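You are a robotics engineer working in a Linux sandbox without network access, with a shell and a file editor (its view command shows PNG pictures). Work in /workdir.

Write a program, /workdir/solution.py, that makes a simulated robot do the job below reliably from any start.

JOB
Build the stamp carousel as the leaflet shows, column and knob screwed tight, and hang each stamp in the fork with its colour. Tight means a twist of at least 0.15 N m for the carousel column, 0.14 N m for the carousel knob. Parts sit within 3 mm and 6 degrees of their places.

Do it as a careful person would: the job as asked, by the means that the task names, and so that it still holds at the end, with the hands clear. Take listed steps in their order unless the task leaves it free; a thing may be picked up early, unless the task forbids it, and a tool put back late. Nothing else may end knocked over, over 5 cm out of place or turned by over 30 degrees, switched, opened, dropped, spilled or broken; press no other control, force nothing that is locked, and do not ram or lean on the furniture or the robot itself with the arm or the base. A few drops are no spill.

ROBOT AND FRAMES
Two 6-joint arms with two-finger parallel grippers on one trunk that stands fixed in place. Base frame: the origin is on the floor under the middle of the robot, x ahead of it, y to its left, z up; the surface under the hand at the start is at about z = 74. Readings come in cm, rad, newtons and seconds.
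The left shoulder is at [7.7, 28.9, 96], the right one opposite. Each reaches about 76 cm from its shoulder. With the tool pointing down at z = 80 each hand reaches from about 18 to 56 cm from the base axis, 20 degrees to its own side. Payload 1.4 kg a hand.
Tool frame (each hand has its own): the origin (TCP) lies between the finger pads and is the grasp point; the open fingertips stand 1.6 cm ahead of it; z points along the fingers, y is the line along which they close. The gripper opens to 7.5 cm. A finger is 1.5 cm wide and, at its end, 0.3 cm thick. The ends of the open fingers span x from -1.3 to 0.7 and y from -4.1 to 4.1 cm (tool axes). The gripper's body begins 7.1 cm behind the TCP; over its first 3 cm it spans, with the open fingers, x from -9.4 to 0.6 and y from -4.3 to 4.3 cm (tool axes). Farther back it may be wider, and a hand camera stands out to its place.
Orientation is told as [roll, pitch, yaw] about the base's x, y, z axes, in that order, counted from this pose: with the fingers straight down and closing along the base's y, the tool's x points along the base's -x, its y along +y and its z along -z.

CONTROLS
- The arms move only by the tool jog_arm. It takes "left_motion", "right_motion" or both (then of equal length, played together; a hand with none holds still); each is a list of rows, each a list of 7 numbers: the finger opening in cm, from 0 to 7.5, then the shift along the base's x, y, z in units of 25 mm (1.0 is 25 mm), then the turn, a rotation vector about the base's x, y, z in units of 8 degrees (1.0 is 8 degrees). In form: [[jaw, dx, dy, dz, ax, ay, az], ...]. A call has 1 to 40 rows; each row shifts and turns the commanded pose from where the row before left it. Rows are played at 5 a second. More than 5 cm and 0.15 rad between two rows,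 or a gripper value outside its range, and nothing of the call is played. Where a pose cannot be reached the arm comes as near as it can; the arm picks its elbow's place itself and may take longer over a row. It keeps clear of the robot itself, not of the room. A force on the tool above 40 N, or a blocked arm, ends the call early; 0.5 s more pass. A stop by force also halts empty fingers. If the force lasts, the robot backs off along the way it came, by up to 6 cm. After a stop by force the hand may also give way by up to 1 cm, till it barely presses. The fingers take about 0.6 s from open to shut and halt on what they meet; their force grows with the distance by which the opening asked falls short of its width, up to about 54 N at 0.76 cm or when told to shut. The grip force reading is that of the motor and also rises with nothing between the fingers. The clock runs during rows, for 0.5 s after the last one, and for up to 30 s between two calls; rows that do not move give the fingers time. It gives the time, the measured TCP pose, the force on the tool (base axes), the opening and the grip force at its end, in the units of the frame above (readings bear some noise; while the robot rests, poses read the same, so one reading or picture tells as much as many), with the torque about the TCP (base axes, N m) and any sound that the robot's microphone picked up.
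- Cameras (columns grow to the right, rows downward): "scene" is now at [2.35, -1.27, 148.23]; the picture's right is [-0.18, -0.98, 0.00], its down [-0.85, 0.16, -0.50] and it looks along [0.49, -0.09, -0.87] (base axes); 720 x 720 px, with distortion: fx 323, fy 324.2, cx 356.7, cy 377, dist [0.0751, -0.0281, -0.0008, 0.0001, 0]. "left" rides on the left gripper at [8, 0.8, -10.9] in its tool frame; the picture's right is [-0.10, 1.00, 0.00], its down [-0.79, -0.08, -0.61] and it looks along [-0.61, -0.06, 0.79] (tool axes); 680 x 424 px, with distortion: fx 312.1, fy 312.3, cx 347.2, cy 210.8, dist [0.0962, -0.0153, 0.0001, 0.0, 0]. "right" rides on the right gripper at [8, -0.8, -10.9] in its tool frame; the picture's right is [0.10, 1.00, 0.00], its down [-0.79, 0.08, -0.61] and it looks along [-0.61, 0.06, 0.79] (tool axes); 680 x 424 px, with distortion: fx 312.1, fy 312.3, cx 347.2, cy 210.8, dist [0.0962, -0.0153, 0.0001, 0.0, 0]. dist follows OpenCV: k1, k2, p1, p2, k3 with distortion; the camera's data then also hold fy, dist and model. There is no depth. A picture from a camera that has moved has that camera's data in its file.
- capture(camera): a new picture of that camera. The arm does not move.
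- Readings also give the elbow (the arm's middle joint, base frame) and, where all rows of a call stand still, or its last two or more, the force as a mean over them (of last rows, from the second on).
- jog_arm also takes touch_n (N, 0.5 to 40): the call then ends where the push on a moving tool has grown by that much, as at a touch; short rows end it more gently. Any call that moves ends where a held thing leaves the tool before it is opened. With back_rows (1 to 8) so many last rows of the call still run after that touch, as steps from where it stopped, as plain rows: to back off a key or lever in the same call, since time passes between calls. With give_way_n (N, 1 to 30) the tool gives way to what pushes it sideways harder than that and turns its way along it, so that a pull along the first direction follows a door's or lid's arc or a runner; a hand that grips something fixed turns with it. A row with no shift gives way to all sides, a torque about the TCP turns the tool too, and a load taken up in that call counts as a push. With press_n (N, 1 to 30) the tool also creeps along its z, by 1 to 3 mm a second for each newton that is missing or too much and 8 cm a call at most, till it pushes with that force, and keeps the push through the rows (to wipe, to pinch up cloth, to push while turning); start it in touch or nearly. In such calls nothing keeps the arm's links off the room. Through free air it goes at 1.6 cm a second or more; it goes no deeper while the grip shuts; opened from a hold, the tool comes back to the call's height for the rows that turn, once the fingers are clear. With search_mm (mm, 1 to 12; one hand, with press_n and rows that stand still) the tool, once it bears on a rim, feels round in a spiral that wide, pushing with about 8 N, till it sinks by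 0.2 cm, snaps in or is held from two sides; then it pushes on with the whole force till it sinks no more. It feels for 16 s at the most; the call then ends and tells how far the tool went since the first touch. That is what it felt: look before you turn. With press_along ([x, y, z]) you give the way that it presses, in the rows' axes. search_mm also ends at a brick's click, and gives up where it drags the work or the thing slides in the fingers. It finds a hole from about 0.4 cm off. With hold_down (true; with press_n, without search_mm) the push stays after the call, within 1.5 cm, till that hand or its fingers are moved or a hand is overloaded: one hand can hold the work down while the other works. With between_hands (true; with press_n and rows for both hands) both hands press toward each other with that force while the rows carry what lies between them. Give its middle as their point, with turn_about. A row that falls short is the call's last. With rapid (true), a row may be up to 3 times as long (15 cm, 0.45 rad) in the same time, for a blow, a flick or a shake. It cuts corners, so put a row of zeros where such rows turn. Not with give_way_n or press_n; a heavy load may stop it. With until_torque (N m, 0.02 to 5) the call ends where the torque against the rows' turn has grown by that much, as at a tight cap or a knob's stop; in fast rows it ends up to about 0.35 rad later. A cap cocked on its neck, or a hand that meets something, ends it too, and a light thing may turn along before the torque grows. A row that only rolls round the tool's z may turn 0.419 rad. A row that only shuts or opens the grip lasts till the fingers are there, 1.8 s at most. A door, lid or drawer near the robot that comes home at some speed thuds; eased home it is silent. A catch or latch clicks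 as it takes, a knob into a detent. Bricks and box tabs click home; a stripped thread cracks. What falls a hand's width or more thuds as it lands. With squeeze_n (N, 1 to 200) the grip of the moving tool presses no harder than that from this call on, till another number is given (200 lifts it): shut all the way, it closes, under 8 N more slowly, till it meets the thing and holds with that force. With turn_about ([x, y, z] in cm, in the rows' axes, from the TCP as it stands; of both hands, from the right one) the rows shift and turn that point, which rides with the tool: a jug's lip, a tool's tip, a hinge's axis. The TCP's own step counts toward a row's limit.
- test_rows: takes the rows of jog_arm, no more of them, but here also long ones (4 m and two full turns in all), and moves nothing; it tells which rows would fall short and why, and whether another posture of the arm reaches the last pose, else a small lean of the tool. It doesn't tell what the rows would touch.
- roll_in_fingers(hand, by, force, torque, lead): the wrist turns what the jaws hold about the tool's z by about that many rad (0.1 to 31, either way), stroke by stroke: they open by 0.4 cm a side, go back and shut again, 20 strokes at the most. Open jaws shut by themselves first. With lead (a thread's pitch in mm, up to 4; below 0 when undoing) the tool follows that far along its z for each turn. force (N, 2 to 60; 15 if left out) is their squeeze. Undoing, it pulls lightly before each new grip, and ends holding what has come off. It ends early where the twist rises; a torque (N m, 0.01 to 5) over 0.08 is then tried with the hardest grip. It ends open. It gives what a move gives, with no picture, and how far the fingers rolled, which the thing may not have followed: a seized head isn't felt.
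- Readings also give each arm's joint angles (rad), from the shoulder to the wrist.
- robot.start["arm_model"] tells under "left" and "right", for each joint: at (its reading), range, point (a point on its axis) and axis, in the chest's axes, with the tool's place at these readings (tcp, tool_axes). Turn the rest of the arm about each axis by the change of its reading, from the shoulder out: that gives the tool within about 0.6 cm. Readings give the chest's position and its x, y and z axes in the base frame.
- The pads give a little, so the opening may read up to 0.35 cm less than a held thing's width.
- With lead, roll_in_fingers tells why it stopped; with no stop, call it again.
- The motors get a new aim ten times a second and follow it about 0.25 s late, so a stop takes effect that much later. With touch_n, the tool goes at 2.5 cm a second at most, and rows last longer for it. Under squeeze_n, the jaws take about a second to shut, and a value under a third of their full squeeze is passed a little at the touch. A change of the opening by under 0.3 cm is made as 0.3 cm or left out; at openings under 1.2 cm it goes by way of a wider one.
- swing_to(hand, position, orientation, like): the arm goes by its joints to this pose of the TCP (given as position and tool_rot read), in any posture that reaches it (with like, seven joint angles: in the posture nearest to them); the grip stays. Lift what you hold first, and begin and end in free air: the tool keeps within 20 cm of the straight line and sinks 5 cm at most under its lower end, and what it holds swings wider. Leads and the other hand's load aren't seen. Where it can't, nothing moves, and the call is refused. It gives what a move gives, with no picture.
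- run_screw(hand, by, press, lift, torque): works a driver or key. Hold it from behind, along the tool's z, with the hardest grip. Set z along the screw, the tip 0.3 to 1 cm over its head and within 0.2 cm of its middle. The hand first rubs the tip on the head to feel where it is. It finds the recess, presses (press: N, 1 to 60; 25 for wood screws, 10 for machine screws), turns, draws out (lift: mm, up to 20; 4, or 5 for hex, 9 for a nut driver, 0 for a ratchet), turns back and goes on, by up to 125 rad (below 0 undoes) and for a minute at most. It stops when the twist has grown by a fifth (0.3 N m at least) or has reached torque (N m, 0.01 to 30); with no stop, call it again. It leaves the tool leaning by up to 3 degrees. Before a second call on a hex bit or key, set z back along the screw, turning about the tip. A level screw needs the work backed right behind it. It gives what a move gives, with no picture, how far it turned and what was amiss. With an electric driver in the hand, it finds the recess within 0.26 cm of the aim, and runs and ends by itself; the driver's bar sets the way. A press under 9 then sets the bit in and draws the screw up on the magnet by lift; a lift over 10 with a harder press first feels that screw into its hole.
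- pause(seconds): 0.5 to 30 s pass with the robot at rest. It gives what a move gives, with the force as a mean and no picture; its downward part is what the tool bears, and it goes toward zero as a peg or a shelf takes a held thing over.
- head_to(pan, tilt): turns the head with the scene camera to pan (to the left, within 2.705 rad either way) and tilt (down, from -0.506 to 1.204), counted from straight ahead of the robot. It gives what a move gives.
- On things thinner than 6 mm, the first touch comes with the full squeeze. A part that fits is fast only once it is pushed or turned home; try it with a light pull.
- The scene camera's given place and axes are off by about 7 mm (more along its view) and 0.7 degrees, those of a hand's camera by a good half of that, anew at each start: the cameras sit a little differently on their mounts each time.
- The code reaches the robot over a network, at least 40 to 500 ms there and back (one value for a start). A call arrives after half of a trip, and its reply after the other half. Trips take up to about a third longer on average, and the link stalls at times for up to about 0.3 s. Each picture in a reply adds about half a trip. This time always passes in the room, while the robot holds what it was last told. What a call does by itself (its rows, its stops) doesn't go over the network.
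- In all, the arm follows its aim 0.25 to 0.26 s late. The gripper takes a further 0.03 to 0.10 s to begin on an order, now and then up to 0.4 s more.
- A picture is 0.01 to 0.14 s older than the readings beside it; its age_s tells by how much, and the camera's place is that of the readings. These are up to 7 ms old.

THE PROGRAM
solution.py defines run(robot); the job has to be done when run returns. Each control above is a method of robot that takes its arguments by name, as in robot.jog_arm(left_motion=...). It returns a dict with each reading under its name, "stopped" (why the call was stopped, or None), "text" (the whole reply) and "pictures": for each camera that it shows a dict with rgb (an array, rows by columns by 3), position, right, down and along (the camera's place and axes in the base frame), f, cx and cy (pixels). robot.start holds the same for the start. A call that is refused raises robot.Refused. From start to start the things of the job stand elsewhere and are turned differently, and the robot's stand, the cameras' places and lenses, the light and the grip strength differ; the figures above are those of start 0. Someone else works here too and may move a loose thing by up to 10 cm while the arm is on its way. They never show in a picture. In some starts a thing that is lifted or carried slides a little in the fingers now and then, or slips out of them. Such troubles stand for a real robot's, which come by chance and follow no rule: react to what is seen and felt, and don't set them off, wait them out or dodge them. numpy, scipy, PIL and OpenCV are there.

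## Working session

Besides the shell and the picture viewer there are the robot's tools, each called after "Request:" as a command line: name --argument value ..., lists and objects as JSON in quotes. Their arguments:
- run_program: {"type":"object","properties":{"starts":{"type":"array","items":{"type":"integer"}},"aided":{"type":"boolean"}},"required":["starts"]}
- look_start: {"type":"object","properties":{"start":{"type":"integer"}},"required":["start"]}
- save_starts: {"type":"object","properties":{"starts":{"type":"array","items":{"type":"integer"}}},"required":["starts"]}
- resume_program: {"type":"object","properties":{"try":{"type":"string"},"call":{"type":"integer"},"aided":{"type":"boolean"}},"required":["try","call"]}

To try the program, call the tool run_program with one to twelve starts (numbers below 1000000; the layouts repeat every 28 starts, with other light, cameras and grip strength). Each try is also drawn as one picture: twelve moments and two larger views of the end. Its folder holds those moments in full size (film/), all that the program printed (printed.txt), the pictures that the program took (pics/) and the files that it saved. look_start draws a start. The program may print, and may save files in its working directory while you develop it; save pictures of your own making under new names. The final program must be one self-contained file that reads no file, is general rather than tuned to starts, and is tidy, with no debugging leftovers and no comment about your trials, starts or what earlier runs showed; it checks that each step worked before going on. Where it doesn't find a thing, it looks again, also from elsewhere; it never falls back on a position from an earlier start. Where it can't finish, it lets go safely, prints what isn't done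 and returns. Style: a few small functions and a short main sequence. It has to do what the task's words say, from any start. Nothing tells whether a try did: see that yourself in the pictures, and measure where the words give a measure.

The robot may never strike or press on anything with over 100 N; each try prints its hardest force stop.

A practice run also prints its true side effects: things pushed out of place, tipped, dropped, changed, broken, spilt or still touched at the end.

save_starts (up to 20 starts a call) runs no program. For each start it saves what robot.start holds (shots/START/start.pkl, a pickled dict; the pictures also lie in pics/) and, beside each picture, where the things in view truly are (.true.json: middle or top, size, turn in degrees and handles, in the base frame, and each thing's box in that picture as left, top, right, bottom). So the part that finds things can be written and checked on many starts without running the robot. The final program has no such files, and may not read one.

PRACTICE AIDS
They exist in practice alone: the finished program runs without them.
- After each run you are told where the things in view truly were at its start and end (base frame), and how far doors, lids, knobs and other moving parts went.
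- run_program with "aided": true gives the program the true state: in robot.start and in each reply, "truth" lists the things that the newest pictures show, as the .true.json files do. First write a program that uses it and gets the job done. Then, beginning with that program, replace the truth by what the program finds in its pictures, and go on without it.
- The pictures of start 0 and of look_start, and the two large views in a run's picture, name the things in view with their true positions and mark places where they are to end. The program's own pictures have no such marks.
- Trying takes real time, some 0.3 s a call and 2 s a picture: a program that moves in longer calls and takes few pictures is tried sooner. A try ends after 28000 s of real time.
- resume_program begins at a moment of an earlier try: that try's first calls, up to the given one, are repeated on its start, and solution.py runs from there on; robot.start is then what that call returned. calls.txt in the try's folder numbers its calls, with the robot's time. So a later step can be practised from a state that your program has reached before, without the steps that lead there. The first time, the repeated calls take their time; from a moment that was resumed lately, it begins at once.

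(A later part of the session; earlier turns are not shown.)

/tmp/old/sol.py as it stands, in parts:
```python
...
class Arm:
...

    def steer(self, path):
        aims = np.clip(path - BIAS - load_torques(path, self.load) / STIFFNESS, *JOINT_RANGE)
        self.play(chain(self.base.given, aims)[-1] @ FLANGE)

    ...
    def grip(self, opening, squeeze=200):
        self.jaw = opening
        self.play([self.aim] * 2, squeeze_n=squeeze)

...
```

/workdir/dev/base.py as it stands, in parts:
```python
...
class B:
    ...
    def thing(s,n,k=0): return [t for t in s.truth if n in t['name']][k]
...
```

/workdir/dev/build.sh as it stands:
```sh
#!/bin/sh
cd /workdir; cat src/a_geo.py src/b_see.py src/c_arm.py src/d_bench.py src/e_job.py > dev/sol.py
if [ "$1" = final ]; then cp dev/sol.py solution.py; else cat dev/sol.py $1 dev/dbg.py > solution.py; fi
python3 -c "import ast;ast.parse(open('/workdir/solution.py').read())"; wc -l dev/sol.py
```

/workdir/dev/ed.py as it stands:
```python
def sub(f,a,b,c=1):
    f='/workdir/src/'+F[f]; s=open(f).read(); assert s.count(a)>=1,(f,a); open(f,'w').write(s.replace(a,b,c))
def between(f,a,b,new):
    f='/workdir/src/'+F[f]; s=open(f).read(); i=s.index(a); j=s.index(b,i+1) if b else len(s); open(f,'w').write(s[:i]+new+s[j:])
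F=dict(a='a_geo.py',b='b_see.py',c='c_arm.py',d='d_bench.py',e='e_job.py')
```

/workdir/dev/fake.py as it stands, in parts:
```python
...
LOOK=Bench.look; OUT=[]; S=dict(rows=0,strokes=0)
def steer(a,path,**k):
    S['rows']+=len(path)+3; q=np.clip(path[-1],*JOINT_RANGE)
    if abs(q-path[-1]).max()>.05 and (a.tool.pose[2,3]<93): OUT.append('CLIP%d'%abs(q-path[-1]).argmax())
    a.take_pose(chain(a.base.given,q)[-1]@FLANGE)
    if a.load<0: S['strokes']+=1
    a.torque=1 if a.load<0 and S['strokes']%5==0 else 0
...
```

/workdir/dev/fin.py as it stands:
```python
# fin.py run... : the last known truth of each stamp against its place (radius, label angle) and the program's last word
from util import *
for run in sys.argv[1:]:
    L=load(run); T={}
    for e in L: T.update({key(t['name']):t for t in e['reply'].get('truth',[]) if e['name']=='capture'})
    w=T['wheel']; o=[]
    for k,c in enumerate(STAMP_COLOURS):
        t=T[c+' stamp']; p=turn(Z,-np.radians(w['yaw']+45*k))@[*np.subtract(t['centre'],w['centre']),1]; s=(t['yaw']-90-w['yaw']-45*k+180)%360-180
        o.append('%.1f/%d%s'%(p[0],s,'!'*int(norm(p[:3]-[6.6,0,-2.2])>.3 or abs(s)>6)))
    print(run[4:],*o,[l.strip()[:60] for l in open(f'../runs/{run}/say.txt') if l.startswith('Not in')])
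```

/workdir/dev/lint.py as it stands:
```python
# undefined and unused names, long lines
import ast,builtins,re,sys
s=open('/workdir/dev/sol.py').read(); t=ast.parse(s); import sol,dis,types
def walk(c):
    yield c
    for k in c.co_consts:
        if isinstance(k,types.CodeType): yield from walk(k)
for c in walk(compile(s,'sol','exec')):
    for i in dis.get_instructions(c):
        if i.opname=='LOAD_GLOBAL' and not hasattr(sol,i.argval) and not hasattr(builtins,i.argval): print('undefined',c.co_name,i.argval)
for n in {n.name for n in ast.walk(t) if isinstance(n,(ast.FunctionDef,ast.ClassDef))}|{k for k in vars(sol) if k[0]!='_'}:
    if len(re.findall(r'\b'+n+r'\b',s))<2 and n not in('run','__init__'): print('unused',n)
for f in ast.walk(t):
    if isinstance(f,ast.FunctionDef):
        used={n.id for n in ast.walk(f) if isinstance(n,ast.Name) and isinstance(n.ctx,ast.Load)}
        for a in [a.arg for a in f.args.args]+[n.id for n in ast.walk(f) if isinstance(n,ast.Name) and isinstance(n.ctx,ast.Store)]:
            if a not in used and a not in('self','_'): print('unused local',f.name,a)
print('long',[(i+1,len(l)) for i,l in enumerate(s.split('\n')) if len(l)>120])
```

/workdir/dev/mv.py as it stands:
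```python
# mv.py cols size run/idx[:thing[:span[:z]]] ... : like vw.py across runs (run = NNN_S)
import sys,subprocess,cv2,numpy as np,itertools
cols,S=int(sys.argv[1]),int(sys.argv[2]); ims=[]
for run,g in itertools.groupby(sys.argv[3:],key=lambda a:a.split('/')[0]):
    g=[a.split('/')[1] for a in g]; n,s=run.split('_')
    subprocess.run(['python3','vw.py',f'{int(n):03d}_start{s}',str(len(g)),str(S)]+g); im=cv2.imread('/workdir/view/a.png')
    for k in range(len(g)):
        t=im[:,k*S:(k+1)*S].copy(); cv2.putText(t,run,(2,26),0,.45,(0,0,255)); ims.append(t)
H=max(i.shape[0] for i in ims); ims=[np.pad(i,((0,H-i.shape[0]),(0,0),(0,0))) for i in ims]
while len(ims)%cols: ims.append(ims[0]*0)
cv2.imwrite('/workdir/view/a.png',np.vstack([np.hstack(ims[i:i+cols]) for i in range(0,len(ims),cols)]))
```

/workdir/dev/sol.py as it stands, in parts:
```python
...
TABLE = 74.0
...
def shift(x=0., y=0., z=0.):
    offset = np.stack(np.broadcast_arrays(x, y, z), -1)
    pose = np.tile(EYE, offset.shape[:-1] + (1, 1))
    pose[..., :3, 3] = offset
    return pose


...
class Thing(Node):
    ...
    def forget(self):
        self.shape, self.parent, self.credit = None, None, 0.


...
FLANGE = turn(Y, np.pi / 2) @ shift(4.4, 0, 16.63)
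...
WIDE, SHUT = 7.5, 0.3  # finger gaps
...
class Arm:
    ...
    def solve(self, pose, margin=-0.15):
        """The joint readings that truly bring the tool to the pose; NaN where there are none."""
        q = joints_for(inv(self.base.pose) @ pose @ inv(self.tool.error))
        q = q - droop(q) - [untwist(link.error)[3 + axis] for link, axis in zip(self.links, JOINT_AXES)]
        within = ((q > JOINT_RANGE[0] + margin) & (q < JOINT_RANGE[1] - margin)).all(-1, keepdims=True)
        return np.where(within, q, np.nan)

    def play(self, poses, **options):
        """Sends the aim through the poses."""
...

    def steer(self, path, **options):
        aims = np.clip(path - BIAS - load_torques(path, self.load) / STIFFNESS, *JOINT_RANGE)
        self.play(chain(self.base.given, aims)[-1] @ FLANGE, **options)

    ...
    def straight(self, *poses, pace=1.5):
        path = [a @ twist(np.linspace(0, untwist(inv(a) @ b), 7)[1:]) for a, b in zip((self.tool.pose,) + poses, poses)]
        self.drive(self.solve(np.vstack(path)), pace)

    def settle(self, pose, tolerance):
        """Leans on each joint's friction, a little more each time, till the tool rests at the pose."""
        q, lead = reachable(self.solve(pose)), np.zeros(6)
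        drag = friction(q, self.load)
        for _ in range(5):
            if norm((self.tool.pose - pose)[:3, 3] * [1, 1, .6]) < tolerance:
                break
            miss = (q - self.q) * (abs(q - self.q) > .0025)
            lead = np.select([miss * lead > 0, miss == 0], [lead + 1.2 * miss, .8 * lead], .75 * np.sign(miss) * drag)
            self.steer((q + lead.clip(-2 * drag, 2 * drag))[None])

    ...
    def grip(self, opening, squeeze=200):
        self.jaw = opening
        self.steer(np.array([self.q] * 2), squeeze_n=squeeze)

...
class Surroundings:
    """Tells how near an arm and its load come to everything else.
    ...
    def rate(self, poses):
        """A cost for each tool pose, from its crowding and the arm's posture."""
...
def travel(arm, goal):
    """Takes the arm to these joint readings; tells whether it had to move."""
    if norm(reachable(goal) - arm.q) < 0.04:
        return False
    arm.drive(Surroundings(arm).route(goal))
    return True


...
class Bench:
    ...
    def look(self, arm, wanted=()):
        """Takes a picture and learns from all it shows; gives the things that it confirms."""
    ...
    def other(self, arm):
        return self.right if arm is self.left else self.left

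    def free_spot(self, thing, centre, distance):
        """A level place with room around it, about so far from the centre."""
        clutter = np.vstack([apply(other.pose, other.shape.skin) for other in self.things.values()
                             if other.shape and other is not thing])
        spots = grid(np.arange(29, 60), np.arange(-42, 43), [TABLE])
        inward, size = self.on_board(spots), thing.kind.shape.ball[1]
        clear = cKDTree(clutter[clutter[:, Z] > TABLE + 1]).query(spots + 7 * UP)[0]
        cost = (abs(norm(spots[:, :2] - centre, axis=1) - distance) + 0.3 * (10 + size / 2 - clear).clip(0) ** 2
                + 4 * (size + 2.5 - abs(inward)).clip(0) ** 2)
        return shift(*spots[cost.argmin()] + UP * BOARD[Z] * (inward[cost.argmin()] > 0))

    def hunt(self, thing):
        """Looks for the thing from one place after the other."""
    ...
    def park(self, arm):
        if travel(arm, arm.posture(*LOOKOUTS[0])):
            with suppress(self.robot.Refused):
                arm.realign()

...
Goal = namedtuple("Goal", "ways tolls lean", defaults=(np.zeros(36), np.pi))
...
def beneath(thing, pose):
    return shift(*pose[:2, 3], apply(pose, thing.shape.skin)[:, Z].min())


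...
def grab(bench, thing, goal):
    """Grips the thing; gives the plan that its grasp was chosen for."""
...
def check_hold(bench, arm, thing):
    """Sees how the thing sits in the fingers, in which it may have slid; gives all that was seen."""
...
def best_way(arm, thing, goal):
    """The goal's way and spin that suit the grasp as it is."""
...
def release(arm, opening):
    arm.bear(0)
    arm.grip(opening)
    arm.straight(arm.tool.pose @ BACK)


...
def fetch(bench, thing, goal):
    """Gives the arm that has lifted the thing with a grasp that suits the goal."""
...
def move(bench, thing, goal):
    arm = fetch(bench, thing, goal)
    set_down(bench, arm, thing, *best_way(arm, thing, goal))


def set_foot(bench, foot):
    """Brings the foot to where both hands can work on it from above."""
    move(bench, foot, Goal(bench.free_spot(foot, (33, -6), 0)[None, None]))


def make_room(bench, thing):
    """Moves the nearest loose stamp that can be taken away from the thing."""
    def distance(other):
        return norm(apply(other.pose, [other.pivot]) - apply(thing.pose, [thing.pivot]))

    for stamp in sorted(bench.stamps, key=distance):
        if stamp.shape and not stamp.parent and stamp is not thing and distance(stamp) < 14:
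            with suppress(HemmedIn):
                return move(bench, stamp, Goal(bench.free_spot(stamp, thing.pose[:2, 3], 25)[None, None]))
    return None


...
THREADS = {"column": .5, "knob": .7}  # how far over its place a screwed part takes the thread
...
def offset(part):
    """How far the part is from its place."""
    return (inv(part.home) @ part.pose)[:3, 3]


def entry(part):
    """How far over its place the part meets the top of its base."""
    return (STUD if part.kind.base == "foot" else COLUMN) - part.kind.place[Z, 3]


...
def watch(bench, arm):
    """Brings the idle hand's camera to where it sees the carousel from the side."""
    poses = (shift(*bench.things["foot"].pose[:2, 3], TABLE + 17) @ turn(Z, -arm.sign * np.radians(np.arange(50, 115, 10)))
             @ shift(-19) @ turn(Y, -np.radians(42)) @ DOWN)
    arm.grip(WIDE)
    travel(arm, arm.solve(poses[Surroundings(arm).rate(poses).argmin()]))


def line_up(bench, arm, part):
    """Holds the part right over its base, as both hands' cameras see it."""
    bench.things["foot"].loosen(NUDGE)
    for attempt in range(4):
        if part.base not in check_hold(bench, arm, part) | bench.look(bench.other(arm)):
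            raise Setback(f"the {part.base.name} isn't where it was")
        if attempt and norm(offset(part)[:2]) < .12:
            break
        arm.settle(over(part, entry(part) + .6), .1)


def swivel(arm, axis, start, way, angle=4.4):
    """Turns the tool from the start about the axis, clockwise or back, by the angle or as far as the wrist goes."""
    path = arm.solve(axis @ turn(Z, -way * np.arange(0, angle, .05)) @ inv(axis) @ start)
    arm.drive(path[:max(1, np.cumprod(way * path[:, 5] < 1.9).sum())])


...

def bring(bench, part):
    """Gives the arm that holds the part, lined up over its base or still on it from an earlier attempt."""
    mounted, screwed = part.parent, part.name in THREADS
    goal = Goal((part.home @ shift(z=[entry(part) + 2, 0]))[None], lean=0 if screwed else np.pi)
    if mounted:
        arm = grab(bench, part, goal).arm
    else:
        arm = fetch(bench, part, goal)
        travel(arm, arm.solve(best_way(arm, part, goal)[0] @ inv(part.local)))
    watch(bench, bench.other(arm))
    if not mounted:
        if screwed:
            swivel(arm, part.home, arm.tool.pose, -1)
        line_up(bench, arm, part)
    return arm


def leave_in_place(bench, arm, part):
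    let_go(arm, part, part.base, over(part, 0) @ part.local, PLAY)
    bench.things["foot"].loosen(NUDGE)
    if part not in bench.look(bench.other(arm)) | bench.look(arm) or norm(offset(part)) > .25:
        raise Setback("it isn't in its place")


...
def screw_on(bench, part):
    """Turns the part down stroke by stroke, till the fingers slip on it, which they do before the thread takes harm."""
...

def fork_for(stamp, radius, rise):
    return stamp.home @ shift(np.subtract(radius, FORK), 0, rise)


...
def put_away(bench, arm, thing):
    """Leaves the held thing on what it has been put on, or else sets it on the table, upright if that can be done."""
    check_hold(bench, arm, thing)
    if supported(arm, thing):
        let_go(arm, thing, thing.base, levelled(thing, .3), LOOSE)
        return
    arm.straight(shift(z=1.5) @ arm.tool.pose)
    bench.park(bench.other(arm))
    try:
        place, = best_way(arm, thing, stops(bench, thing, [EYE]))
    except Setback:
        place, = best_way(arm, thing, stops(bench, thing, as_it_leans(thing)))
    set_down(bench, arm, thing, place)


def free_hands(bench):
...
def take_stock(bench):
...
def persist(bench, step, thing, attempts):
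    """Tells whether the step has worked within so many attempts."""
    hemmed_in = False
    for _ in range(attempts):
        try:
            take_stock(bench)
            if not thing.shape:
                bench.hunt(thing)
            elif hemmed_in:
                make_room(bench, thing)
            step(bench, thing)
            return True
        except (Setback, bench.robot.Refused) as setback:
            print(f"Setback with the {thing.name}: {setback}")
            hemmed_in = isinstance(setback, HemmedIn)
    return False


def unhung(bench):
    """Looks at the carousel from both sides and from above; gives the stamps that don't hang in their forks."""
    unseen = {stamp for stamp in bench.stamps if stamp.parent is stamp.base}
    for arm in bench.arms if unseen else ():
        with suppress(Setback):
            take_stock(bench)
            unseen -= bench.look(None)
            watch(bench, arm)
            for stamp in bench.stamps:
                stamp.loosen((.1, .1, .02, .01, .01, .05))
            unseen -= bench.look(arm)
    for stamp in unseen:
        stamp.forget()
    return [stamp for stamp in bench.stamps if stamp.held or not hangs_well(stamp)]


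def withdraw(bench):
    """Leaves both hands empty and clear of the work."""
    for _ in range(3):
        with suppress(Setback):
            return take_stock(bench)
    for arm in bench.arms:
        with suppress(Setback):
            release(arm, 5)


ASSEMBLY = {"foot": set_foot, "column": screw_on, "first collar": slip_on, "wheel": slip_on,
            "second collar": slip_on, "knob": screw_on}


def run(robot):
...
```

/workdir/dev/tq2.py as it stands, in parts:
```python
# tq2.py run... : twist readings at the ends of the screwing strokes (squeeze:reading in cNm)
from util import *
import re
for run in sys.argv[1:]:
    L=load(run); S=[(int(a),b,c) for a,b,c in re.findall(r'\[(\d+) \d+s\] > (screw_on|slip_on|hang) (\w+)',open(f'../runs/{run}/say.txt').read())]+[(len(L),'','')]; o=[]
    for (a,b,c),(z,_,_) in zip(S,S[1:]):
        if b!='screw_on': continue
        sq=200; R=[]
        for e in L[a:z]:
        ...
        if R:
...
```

View /workdir/view/a.png

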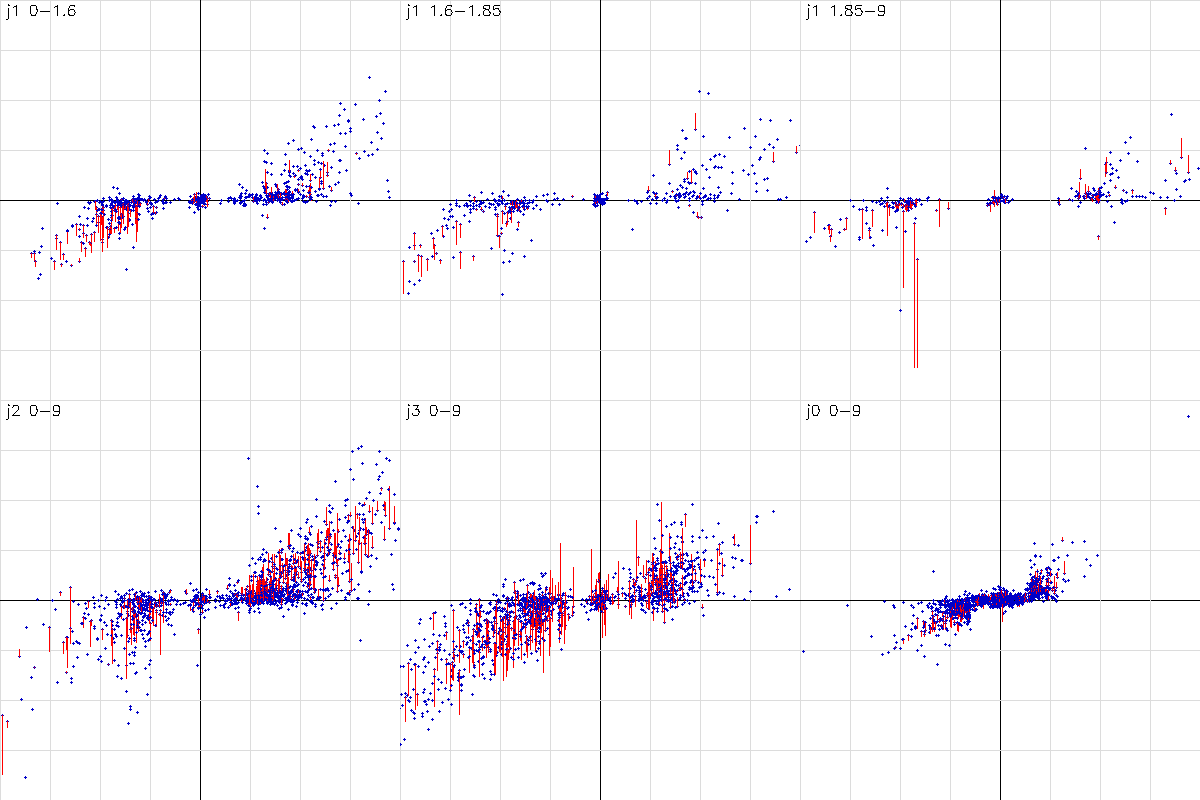

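```bash
cd /workdir/dev; python3 - <<'E'
from ed import *
sub('c',"    def steer(self, path, **options):","    def steer(self, path):")
sub('c',"@ FLANGE, **options)","@ FLANGE)")
sub('c',"        self.steer(np.array([self.q] * 2), squeeze_n=squeeze)","        self.play([self.aim] * 2, squeeze_n=squeeze)")
between('c','        for _ in range(5):\n            if norm((self.tool.pose','            self.steer((q + lead.clip','''        for attempt in range(10):
            near = norm((self.tool.pose - pose)[:3, 3] * [1, 1, .6]) < tolerance * max(1, attempt / 3)
            if near and not lead.any():
                break
            miss = (q - self.q) * (abs(q - self.q) > .0025)
            lead = np.select([near, miss * lead > 0, miss == 0], [0, lead + 1.2 * miss, .8 * lead],
                             .75 * np.sign(miss) * drag)
''')
between('e','def set_foot(','def make_room(','''def set_foot(bench, foot):
    """Brings the foot to where both hands can work on it from above."""
    spot = bench.free_spot(foot, (33, -6), 0)
    if norm((foot.pose - spot)[:3, 3]) > 3:
        move(bench, foot, Goal(spot[None, None]))


''')
between('e','def bring(','def leave_in_place(','''def bring(bench, part):
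    """Gives the arm that holds the part, lined up over its base or still on it from an earlier attempt."""
    goal = Goal((part.home @ shift(z=[entry(part) + 2, 0]))[None], lean=0 if part.name in THREADS else np.pi)
    if part.parent:
        arm = grab(bench, part, goal).arm
        watch(bench, bench.other(arm))
        return arm
    arm = fetch(bench, part, goal)
    waiting = best_way(arm, part, goal)[0]
    travel(arm, arm.solve(waiting @ inv(part.local)))
    if part.name in THREADS:
        swivel(arm, waiting, arm.tool.pose, -1)
    watch(bench, bench.other(arm))
    line_up(bench, arm, part)
    return arm


''')
sub('e','''        if part.base not in check_hold(bench, arm, part) | bench.look(bench.other(arm)):
''','''        seen = check_hold(bench, arm, part) | bench.look(bench.other(arm))
        if part.base not in seen or norm(offset(part)[:2]) > 3:
''')
sub('e','def fork_for(','''def mount_column(bench, column):
    """Screws the column on, after bringing back the foot if that has been moved."""
    if not column.parent:
        set_foot(bench, column.base)
    screw_on(bench, column)


def fork_for(''')
sub('e','"column": screw_on,','"column": mount_column,')
sub('e','''    arm.straight(shift(z=1.5) @ arm.tool.pose)
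    bench.park(bench.other(arm))
''','''    with suppress(Setback):
        bench.park(bench.other(arm))
        arm.straight(shift(z=1.5) @ arm.tool.pose)
''')
sub('e','''            if not thing.shape:
                bench.hunt(thing)
            elif hemmed_in:
''','''            for needed in (bench.things["foot"], thing):
                if not needed.shape:
                    bench.hunt(needed)
            if hemmed_in:
''')
E
sed -i "s/def steer(a,path,\*\*k)/def steer(a,path)/" fake.py; ./build.sh; python3 lint.py | grep -v long; sed -n '/^def put_away/,/^def unhung/p' sol.py
```

```text
1675 dev/sol.py
def put_away(bench, arm, thing):
    """Leaves the held thing on what it has been put on, or else sets it on the table, upright if that can be done."""
    check_hold(bench, arm, thing)
    if supported(arm, thing):
        let_go(arm, thing, thing.base, levelled(thing, .3), LOOSE)
        return
    with suppress(Setback):
        bench.park(bench.other(arm))
        arm.straight(shift(z=1.5) @ arm.tool.pose)
    try:
        place, = best_way(arm, thing, stops(bench, thing, [EYE]))
    except Setback:
        place, = best_way(arm, thing, stops(bench, thing, as_it_leans(thing)))
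    set_down(bench, arm, thing, place)


def free_hands(bench):
    for arm in bench.arms:
        for thing in bench.things.values():
            if thing.parent is arm.tool and arm.gap > SHUT:
                put_away(bench, arm, thing)
            elif thing.parent is arm.tool:
                thing.forget()
        if arm.jaw == 0:
            release(arm, 5)


def take_stock(bench):
    free_hands(bench)
    for arm in bench.arms:
        bench.park(arm)
    wheel = bench.things["wheel"]
    if wheel not in bench.look(None, [thing for thing in bench.things.values() if not thing.shape]) and wheel.parent:
        bench.things["foot"].loosen(10 * NUDGE)
        if wheel not in bench.look(None):
            bench.refind(wheel, None, wheel.pose @ wheel.kind.rests, (.1, .1, .1, .02, .02, .1))


def persist(bench, step, thing, attempts):
    """Tells whether the step has worked within so many attempts."""
    hemmed_in = False
    for _ in range(attempts):
        try:
            take_stock(bench)
            for needed in (bench.things["foot"], thing):
                if not needed.shape:
                    bench.hunt(needed)
            if hemmed_in:
                make_room(bench, thing)
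            step(bench, thing)
            return True
        except (Setback, bench.robot.Refused) as setback:
            print(f"Setback with the {thing.name}: {setback}")
            hemmed_in = isinstance(setback, HemmedIn)
    return False


def unhung(bench):
```

```bash
cd /workdir/dev; python3 - <<'E'
from ed import *
sub('e','''    travel(arm, arm.solve(poses[Surroundings(arm).rate(poses).argmin()]))
''','''    costs = Surroundings(arm).rate(poses)
    if costs.min() < np.inf:
        travel(arm, arm.solve(poses[costs.argmin()]))
''')
between('e','def free_hands(','def take_stock(','''def free_hands(bench):
    for arm, thing in bench.loads():
        if arm.gap > SHUT:
            put_away(bench, arm, thing)
        else:
            thing.forget()
    for arm in bench.arms:
        if arm.jaw == 0:
            release(arm, 5)


''')
between('e','def withdraw(','ASSEMBLY =','''def withdraw(bench):
    """Leaves both hands empty and clear of the work; what can't be put away is lowered where it is."""
    for _ in range(3):
        with suppress(Setback):
            take_stock(bench)
            return
    for arm, thing in bench.loads():
        with suppress(Setback):
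            arm.straight(shift(z=TABLE - beneath(thing, thing.pose)[Z, 3]) @ arm.tool.pose, pace=.5)
        with suppress(Setback):
            release(arm, 5)


''')
sub('d','    def free_spot(','''    def loads(self):
        return [(arm, thing) for arm in self.arms for thing in self.things.values() if thing.parent is arm.tool]

    def free_spot(''')
E
./build.sh; python3 lint.py | grep -v long; python3 fake.py 019_start8
```

```text
1683 dev/sol.py
Traceback (most recent call last):
  File "/workdir/dev/fake.py", line 48, in <module>
    if not persist(b,W[step.__name__],b.things[n],1): break
                     ~^^^^^^^^^^^^^^^
KeyError: 'mount_column'
```

Request:
run_program --starts '[9,18,3,8]' --aided true

```text
start 9: the program ran to its end; ended at 1347 s after 899 calls; force stops 0; side effects: none; picture: runs/026_start9/film.png
truly, at the start (base frame, cm): carousel foot middle [51.0, 1.0, 76.3], turned -90.0 degrees; brass collar middle [54.0, -22.5, 75.2], turned -24.0 degrees; brass collar middle [45.7, -20.2, 75.2], turned 19.0 degrees; red handled stamp middle [37.3, 21.9, 77.2], turned -45.0 degrees; orange handled stamp middle [46.5, -25.5, 77.8], turned -90.0 degrees; yellow handled stamp middle [48.2, 35.5, 77.8], turned -89.0 degrees; green handled stamp middle [43.0, 30.4, 77.8], turned -54.0 degrees; teal handled stamp middle [53.0, 36.0, 77.8], turned -90.0 degrees; blue handled stamp middle [63.4, -22.8, 77.2], turned 15.0 degrees; purple handled stamp middle [43.9, -31.3, 77.8], turned -46.0 degrees; pink handled stamp middle [58.2, -40.9, 77.2], turned -79.0 degrees; carousel wheel middle [51.0, 18.0, 76.5], turned -90.0 degrees; carousel column middle [47.0, -10.5, 81.4], turned -90.0 degrees; carousel knob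 middle [47.6, -42.0, 75.0], turned -109.0 degrees; stamp board middle [51.0, 1.0, 75.2], turned -90.0 degrees
truly, at the end (base frame, cm): carousel foot middle [33.1, -5.8, 75.7], turned -112.0 degrees; brass collar middle [33.1, -5.8, 88.2], turned -4.0 degrees; red handled stamp middle [29.2, -11.3, 84.3], turned -37.0 degrees; orange handled stamp middle [34.2, -12.2, 84.3], turned 11.0 degrees; yellow handled stamp middle [38.4, -9.6, 84.3], turned 52.0 degrees; green handled stamp middle [39.5, -4.7, 84.3], turned 99.0 degrees; teal handled stamp middle [36.9, -0.5, 84.3], turned 145.0 degrees; blue handled stamp middle [32.1, 0.5, 84.3], turned -170.0 degrees; purple handled stamp middle [27.8, -2.0, 84.3], turned -126.0 degrees; pink handled stamp middle [26.6, -6.8, 84.3], turned -81.0 degrees; carousel wheel middle [33.1, -5.8, 86.5], turned -126.0 degrees; carousel column middle [33.1, -5.8, 83.0], turned -28.0 degrees; carousel knob middle [33.1, -5.8, 90.0], turned 57.0 degrees
633 yellow it isn't in its place
744 green it isn't in its place

start 18: the program ran to its end; ended at 1551 s after 873 calls; force stops 0; side effects: none; picture: runs/026_start18/film.png
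truly, at the start (base frame, cm): carousel foot middle [56.0, -4.0, 76.3], turned -90.0 degrees; brass collar middle [64.3, -26.6, 75.2], turned -162.0 degrees; brass collar middle [51.7, -24.7, 75.2], turned -165.0 degrees; red handled stamp middle [38.6, 21.8, 77.2], turned -178.0 degrees; orange handled stamp middle [47.3, -22.0, 77.8], turned 110.0 degrees; yellow handled stamp middle [55.0, 26.5, 77.8], turned 159.0 degrees; green handled stamp middle [43.8, 28.4, 77.2], turned 157.0 degrees; teal handled stamp middle [58.0, 36.1, 77.4], turned -158.0 degrees; blue handled stamp middle [52.6, -30.6, 77.8], turned -163.0 degrees; purple handled stamp middle [51.5, -37.0, 77.8], turned -90.0 degrees; pink handled stamp middle [58.6, -24.4, 77.8], turned 40.0 degrees; carousel wheel middle [56.0, 13.0, 76.5], turned -90.0 degrees; carousel column middle [52.0, -15.5, 81.4], turned -90.0 degrees; carousel knob middle [60.4, -39.2, 75.6], turned -9.0 degrees; stamp board middle [56.0, -4.0, 75.2], turned -90.0 degrees
truly, at the end (base frame, cm): carousel foot middle [33.0, -6.8, 75.7], turned -61.0 degrees; brass collar middle [33.0, -6.8, 88.2], turned -119.0 degrees; red handled stamp middle [30.0, -12.5, 84.3], turned -33.0 degrees; orange handled stamp middle [34.9, -12.9, 84.3], turned 21.0 degrees; yellow handled stamp middle [38.7, -9.8, 84.3], turned 62.0 degrees; green handled stamp middle [39.4, -4.7, 84.3], turned 109.0 degrees; teal handled stamp middle [36.0, -0.8, 84.3], turned 148.0 degrees; blue handled stamp middle [31.1, -0.5, 84.3], turned -166.0 degrees; purple handled stamp middle [27.1, -3.7, 84.3], turned -119.0 degrees; pink handled stamp middle [26.8, -8.8, 84.3], turned -71.0 degrees; carousel wheel middle [33.0, -6.8, 86.5], turned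 -117.0 degrees; carousel column middle [33.0, -6.8, 83.0], turned -34.0 degrees; carousel knob middle [33.0, -6.8, 90.0], turned 156.0 degrees
462 red the arm can't get there
657 yellow it isn't in its place

start 3: the program ran to its end; ended at 1298 s after 793 calls; force stops 0; side effects: none; picture: runs/026_start3/film.png
truly, at the start (base frame, cm): carousel foot middle [51.0, 1.0, 76.3], turned -90.0 degrees; brass collar middle [54.5, -40.6, 74.6], turned 147.0 degrees; brass collar middle [43.9, -16.2, 75.2], turned 121.0 degrees; red handled stamp middle [43.8, 35.0, 77.8], turned 85.0 degrees; orange handled stamp middle [42.6, -21.7, 77.8], turned 170.0 degrees; yellow handled stamp middle [50.0, 34.1, 77.8], turned -19.0 degrees; green handled stamp middle [28.8, 19.7, 77.2], turned 70.0 degrees; teal handled stamp middle [54.5, 36.9, 77.8], turned 5.0 degrees; blue handled stamp middle [65.3, -30.9, 75.3], turned -35.0 degrees; purple handled stamp middle [46.4, -27.7, 77.8], turned 105.0 degrees; pink handled stamp middle [56.8, -34.8, 77.8], turned 88.0 degrees; carousel wheel middle [51.0, 18.0, 76.5], turned -90.0 degrees; carousel column middle [47.0, -10.5, 81.4], turned -90.0 degrees; carousel knob middle [48.3, -21.3, 75.6], turned -27.0 degrees; stamp board middle [51.0, 1.0, 75.2], turned -90.0 degrees
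truly, at the end (base frame, cm): carousel foot middle [32.5, -5.5, 75.7], turned -101.0 degrees; brass collar middle [32.5, -5.5, 88.2], turned -155.0 degrees; red handled stamp middle [29.1, -11.2, 84.3], turned -33.0 degrees; orange handled stamp middle [34.1, -11.9, 84.3], turned 15.0 degrees; yellow handled stamp middle [38.2, -8.9, 84.3], turned 60.0 degrees; green handled stamp middle [38.9, -3.9, 84.3], turned 105.0 degrees; teal handled stamp middle [35.9, 0.2, 84.3], turned 150.0 degrees; blue handled stamp middle [30.9, 0.9, 84.3], turned -162.0 degrees; purple handled stamp middle [26.9, -2.2, 84.3], turned -118.0 degrees; pink handled stamp middle [26.2, -7.0, 84.3], turned -74.0 degrees; carousel wheel middle [32.5, -5.5, 86.5], turned -121.0 degrees; carousel column middle [32.5, -5.5, 83.0], turned -20.0 degrees; carousel knob middle [32.5, -5.5, 90.0], turned 119.0 degrees
540 orange it isn't in its place

start 8: the program ran to its end; ended at 620 s after 327 calls; force stops 0; side effects: none; picture: runs/026_start8/film.png
truly, at the start (base frame, cm): carousel foot middle [51.0, 11.0, 76.3], turned -90.0 degrees; brass collar middle [59.5, -16.1, 75.2], turned 54.0 degrees; brass collar middle [46.4, -5.4, 75.2], turned -156.0 degrees; red handled stamp middle [34.8, 32.5, 77.2], turned -77.0 degrees; orange handled stamp middle [46.2, -12.9, 77.8], turned -4.0 degrees; yellow handled stamp middle [53.0, 40.5, 77.8], turned -90.0 degrees; green handled stamp middle [44.1, 44.5, 77.8], turned -35.0 degrees; teal handled stamp middle [54.5, 48.2, 77.8], turned -133.0 degrees; blue handled stamp middle [61.6, -28.1, 77.4], turned -22.0 degrees; purple handled stamp middle [46.5, -22.0, 77.8], turned -90.0 degrees; pink handled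 stamp middle [53.0, -24.9, 77.8], turned -33.0 degrees; carousel wheel middle [51.0, 28.0, 76.5], turned -90.0 degrees; carousel column middle [47.0, -0.5, 81.4], turned -90.0 degrees; carousel knob middle [58.0, -8.5, 75.6], turned -169.0 degrees; stamp board middle [51.0, 11.0, 75.2], turned -90.0 degrees
truly, at the end (base frame, cm): carousel foot middle [32.2, -4.7, 75.7], turned -113.0 degrees; brass collar middle [46.9, -5.4, 75.6], turned 64.0 degrees; red handled stamp middle [34.8, 32.5, 77.2], turned -77.0 degrees; orange handled stamp middle [46.2, -12.9, 77.8], turned -4.0 degrees; yellow handled stamp middle [53.0, 40.5, 77.8], turned -90.0 degrees; green handled stamp middle [35.3, 18.9, 77.2], turned -70.0 degrees; teal handled stamp middle [54.5, 48.2, 77.8], turned -133.0 degrees; blue handled stamp middle [61.6, -28.1, 77.4], turned -22.0 degrees; purple handled stamp middle [46.5, -22.0, 77.8], turned -90.0 degrees; pink handled stamp middle [53.0, -24.9, 77.8], turned -33.0 degrees; carousel wheel middle [32.2, -4.8, 86.5], turned -145.0 degrees; carousel column middle [32.2, -4.7, 83.0], turned 139.0 degrees; carousel knob middle [58.0, -8.5, 75.6], turned -169.0 degrees; stamp board middle [51.0, 11.0, 75.2], turned -90.0 degrees
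274 c2 stopped in row 6 (right hand): the held thing left the tool;
282 c2 it isn't where it was
287 c2 it isn't where it was
294 c2 no hand can get at it
313 c2 it isn't where it was
324 c2 it isn't where it was
```

```bash
cd /workdir/dev; python3 fin.py 026_start9 026_start18 026_start3; python3 tq2.py 026_start9 026_start18 026_start3 026_start8; python3 lg.py 026_start8 266 327 second | grep -v ' [lr] 0 ' | cut -c1-130; python3 mv.py 4 300 26_8/272 26_8/282 26_8/287 26_8/313
```

```text
start9 6.7/-1 6.5/2 6.5/-2 6.5/0 6.5/1 6.4/1 6.5/0 6.6/0 []
start18 6.4/-6 6.4/3 6.4/-1 6.7/1 6.7/-5 6.6/-4 6.7/-2 6.5/1 []
start3 6.6/-2 6.6/1 6.6/1 6.6/1 6.6/1 6.6/4 6.5/3 6.5/2 []
6.9 c max6 23:17 27:7 27:26 | k max9 23:39
6.18 c max7 23:18 27:18 31:19 | k max10 23:18 27:28
6.3 c max7 23:28 27:15 | k max9 23:31 27:35
6.8 c max7 23:30 27:33
266 LOOK r  |sec [46.4,-5.4,75.2] t0 e[.55,-.57,-.02] t0
267 466s r 1 46.6,-4.9,76.8 g4.6 F1,1,0 T0.00   
268 467s r 1 46.4,-5.1,76.8 g4.6 F3,1,-1 T0.01   
269 468s r 1 46.4,-4.9,76.8 g4.6 F3,1,0 T0.05   
270 468s r 1 46.5,-4.9,76.7 g4.6 F-1,0,0 T0.00   
271 470s r 2 46.4,-4.9,76.7 g2.0 F-1,-2,1 T0.03   
272 472s r 6 46.5,-5.0,80.0 g2.0 F1,1,-1 T-0.02   
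273 LOOK r  |sec [46.6,-5.4,78.4] t0 e[.5,-.58,.09] t1
274 476s r 15 40.4,-4.2,95.2 g0.0 F-1,0,0 T0.00  stopped in row 6 (right hand): the held thing left the tool; the commanded pose i
275 476s r 1 40.5,-4.2,95.2 g0.0 F-1,1,0 T-0.01   
276 478s r 2 40.5,-4.2,95.2 g5.0 F-2,0,0 T-0.02   
277 480s r 8 39.9,-5.5,99.6 g5.0 F0,0,-1 T-0.02   
278 483s r 13 26.2,-35.1,97.3 g5.0 F-1,0,0 T0.04   
280 LOOK s  |sec [46.9,-5.4,75.6] t90 e[.78,-.57,-.4] t0
281 494s r 19 46.4,-6.2,80.9 g4.5 F0,0,0 T0.01   
282 LOOK r  |sec [46.9,-5.4,75.6] t90 e[.78,-.57,-.4] t0
283 498s r 15 26.3,-35.5,97.2 g4.5 F1,0,0 T-0.04   
285 LOOK s  |sec [46.9,-5.4,75.6] t90 e[.72,-.55,-.4] t0
286 508s r 15 47.1,-6.3,80.9 g4.5 F1,1,0 T0.01   
287 LOOK r  |sec [46.9,-5.4,75.6] t90 e[.72,-.55,-.4] t0
288 513s r 15 26.1,-35.4,97.1 g4.5 F0,0,0 T0.04   
290 LOOK s 
291 LOOK s 
292 LOOK l  |sec [46.9,-5.4,75.6] t90 e[.59,-.58,.01] t89
293 524s r 16 46.5,-7.2,80.5 g4.5 F0,0,0 T0.03   
294 LOOK r  |sec [46.9,-5.4,75.6] t90 e[-1.61,47.05,.24] t91
295 559s r 19 26.5,-35.3,97.0 g4.5 F0,0,-1 T0.05   
297 LOOK s  |sec [46.9,-5.4,75.6] t90 e[-1.61,47.05,.24] t91
298 565s l 10 42.8,44.0,85.0 g4.6 F0,0,0 T0.04   
299 LOOK l  |sec [46.9,-5.4,75.6] t90 e[-1.61,47.04,.24] t91
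300 568s l 7 44.0,44.4,80.9 g4.6 F0,1,0 T0.00   
301 LOOK l  |sec [46.9,-5.4,75.6] t90 e[-1.61,47.04,.24] t91
302 570s l 2 44.0,44.4,80.9 g2.1 F0,0,-1 T0.04   
303 572s l 7 43.8,44.3,84.2 g2.1 F0,0,0 T0.01   
304 LOOK l  |sec [46.9,-5.4,75.6] t90 e[-1.61,47.04,.24] t91
305 576s l 13 35.8,19.1,83.2 g2.1 F2,0,0 T0.00   
306 LOOK l  |sec [46.9,-5.4,75.6] t90 e[-1.61,47.04,.24] t91
307 579s l 11 35.4,19.0,80.3 g2.1 F-1,0,2 T0.00   
308 580s l 1 35.4,19.0,80.3 g2.1 F0,0,1 T0.03   
309 581s l 2 35.4,19.0,80.3 g4.7 F-1,1,-1 T0.00   
310 583s l 7 34.2,19.5,85.0 g4.7 F-1,0,-1 T0.00   
311 LOOK l  |sec [46.9,-5.4,75.6] t90 e[-1.6,47.04,.24] t91
312 588s l 14 44.8,43.5,81.3 g4.4 F0,1,-1 T-0.02   
313 LOOK l  |sec [46.9,-5.4,75.6] t90 e[-1.6,47.04,.24] t91
314 592s l 13 26.3,36.6,97.4 g4.4 F0,0,0 T-0.01   
316 LOOK s 
317 LOOK s 
318 LOOK l  |sec [46.9,-5.4,75.6] t90 e[.53,-.51,.06] t89
319 603s r 20 46.8,-7.4,80.6 g4.5 F-1,0,-1 T-0.01   
320 LOOK r  |sec [46.9,-5.4,75.6] t90 e[8.07,62.64,-1.02] t0
321 610s r 17 26.6,-35.4,96.9 g4.5 F0,0,0 T0.04   
323 615s l 14 52.3,56.1,79.3 g4.4 F0,0,0 T-0.01   
324 LOOK l  |sec [46.9,-5.4,75.6] t90 e[8.07,62.64,-1.02] t0
325 619s l 14 26.7,36.4,97.3 g4.4 F0,0,-1 T0.01   Traceback (most recent call last):
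  File "/workdir/dev/vw.py", line 5, in <module>
    a=a.split(':'); e=L[int(a[0])]; c=e['args']['camera']; est=e['est']; b.head.given=est['cam']
                                      ~~~~~~~~~^^^^^^^^^^
KeyError: 'camera'
```

View /workdir/view/a.png

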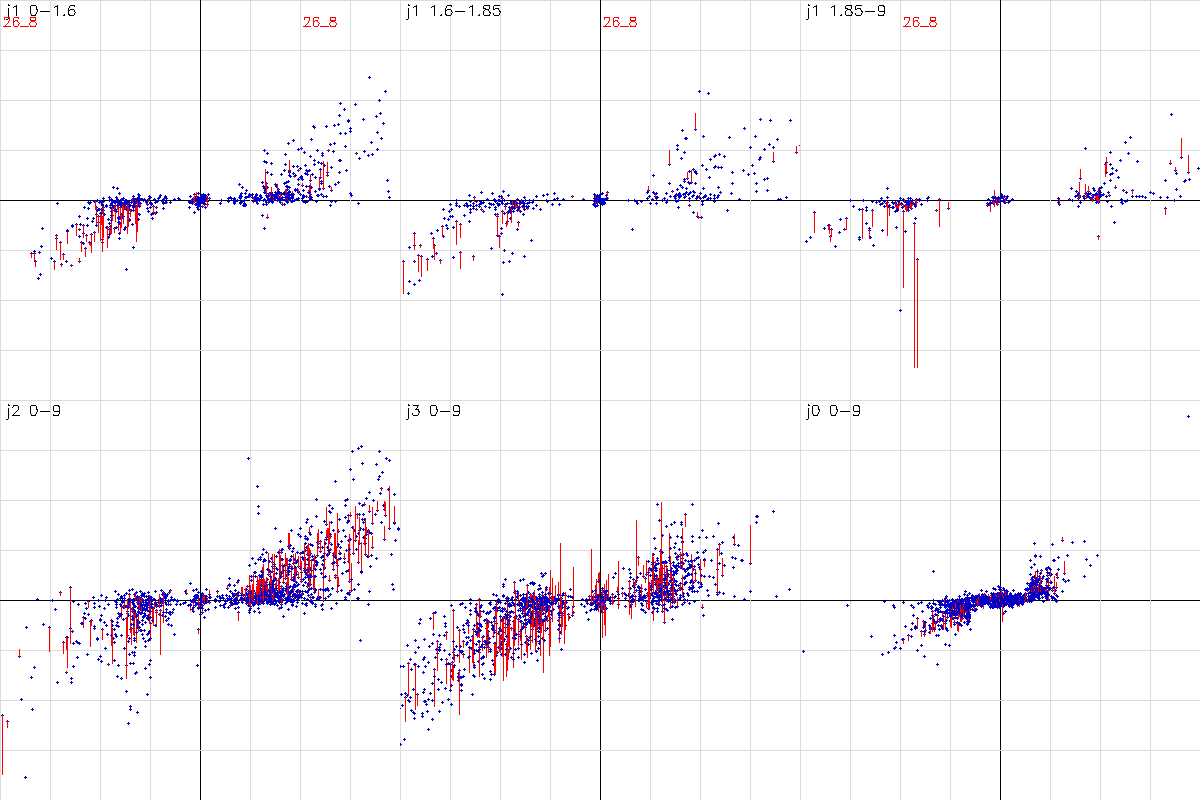

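```bash
cd /workdir/dev; cat vw.py; python3 lg.py 026_start8 279 327 l | grep -o '^[0-9]* LOOK .\|c2[:=][^ ]*' | tr '\n' ' '; python3 vw.py 026_start8 4 280 282:second:7 287:second:7 292:second:7 299:second:7 294 320 313 324 
```

```text
# vw.py run cols size idx[:thing[:span]] ... : pictures with the program's estimates drawn in
from util import *
L=load(sys.argv[1]); cols=int(sys.argv[2]); S=int(sys.argv[3]); b=Bench(Still(0)); ims=[]
for a in sys.argv[4:]:
    a=a.split(':'); e=L[int(a[0])]; c=e['args']['camera']; est=e['est']; b.head.given=est['cam']
    for arm in b.arms:
        for l in arm.links: l.shape=None
        arm.tool.parent=None; arm.tool.given=est['arms'][arm.side][1]; arm.tool.shape=hand_shape(round(est['arms'][arm.side][2],1)); arm.camera.given=inv(arm.tool.given)@est['cam']
    for n,t in b.things.items():
        t.shape=t.kind.shape if n in est['things'] else None
        if t.shape: t.given=est['things'][n][0]
    cam={'scene':b.head,'left':b.left.camera,'right':b.right.camera}[c]
    pic=Picture(dec(e['reply'])['pictures'][c],cam)
    if len(a)>1:
        t=[t for n,t in b.things.items() if a[1] in n][0]; span=float(a[2]) if len(a)>2 else 8; p=[[0,0,float(a[3])]] if len(a)>3 else [t.shape.ball[0]]
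        u=pic.project(t.pose,p)[0]; k=S/(span*pic.focal[0]/norm(apply(t.pose,p)[0]-cam.pose[:3,3]))
    else: u=pic.size/2; k=S/pic.size[0]
    H=S if len(a)>1 or any(':' in x for x in sys.argv[4:]) else S*424//680
    M=np.array([[k,0,S/2-u[0]*k],[0,k,H/2-u[1]*k]])
    im=(cv2.warpAffine(pic.rgb,M,(S,H),flags=cv2.INTER_CUBIC)[:,:,::-1].clip(0,1)**.75*255).astype(np.uint8).copy()
    for t in list(b.things.values())+([cam.parent] if cam.parent else []):
        if t.shape:
            for v in pic.project(t.pose,pic.outline(t,t.shape,t.pose)[0][:,0]): cv2.circle(im,tuple((M@[*v,1]).round().astype(int).tolist()),0 if k<2 else 1,(0,255,0) if t.name else (0,0,255),-1)
    cv2.putText(im,a[0]+' '+c,(2,12),0,.45,(0,0,255)); ims.append(im)
while len(ims)%cols: ims.append(ims[0]*0)
cv2.imwrite('/workdir/view/a.png',np.vstack([np.hstack(ims[i:i+cols]) for i in range(0,len(ims),cols)]))
280 LOOK s c2:.59/.8 c2=1 282 LOOK r c2:.16/1.0 c2=0 285 LOOK s c2:.67/.8 c2=1 287 LOOK r c2:.29/1.0 c2=0 290 LOOK s c2=0 291 LOOK s c2=0 292 LOOK l c2:.97/.9 c2=1 294 LOOK r c2:.54/.6 c2:.79/1.0 c2=1 297 LOOK s c2:.03/.9 c2=0 299 LOOK l 301 LOOK l 304 LOOK l c2:.00/.6 306 LOOK l 311 LOOK l 313 LOOK l c2:.00/1.0 c2=0 316 LOOK s c2=0 317 LOOK s c2=0 318 LOOK l c2:.89/1.0 c2=1 320 LOOK r c2:.35/.6 c2:.87/.4 c2=1 324 LOOK l c2:.00/1.0 c2=0 
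```

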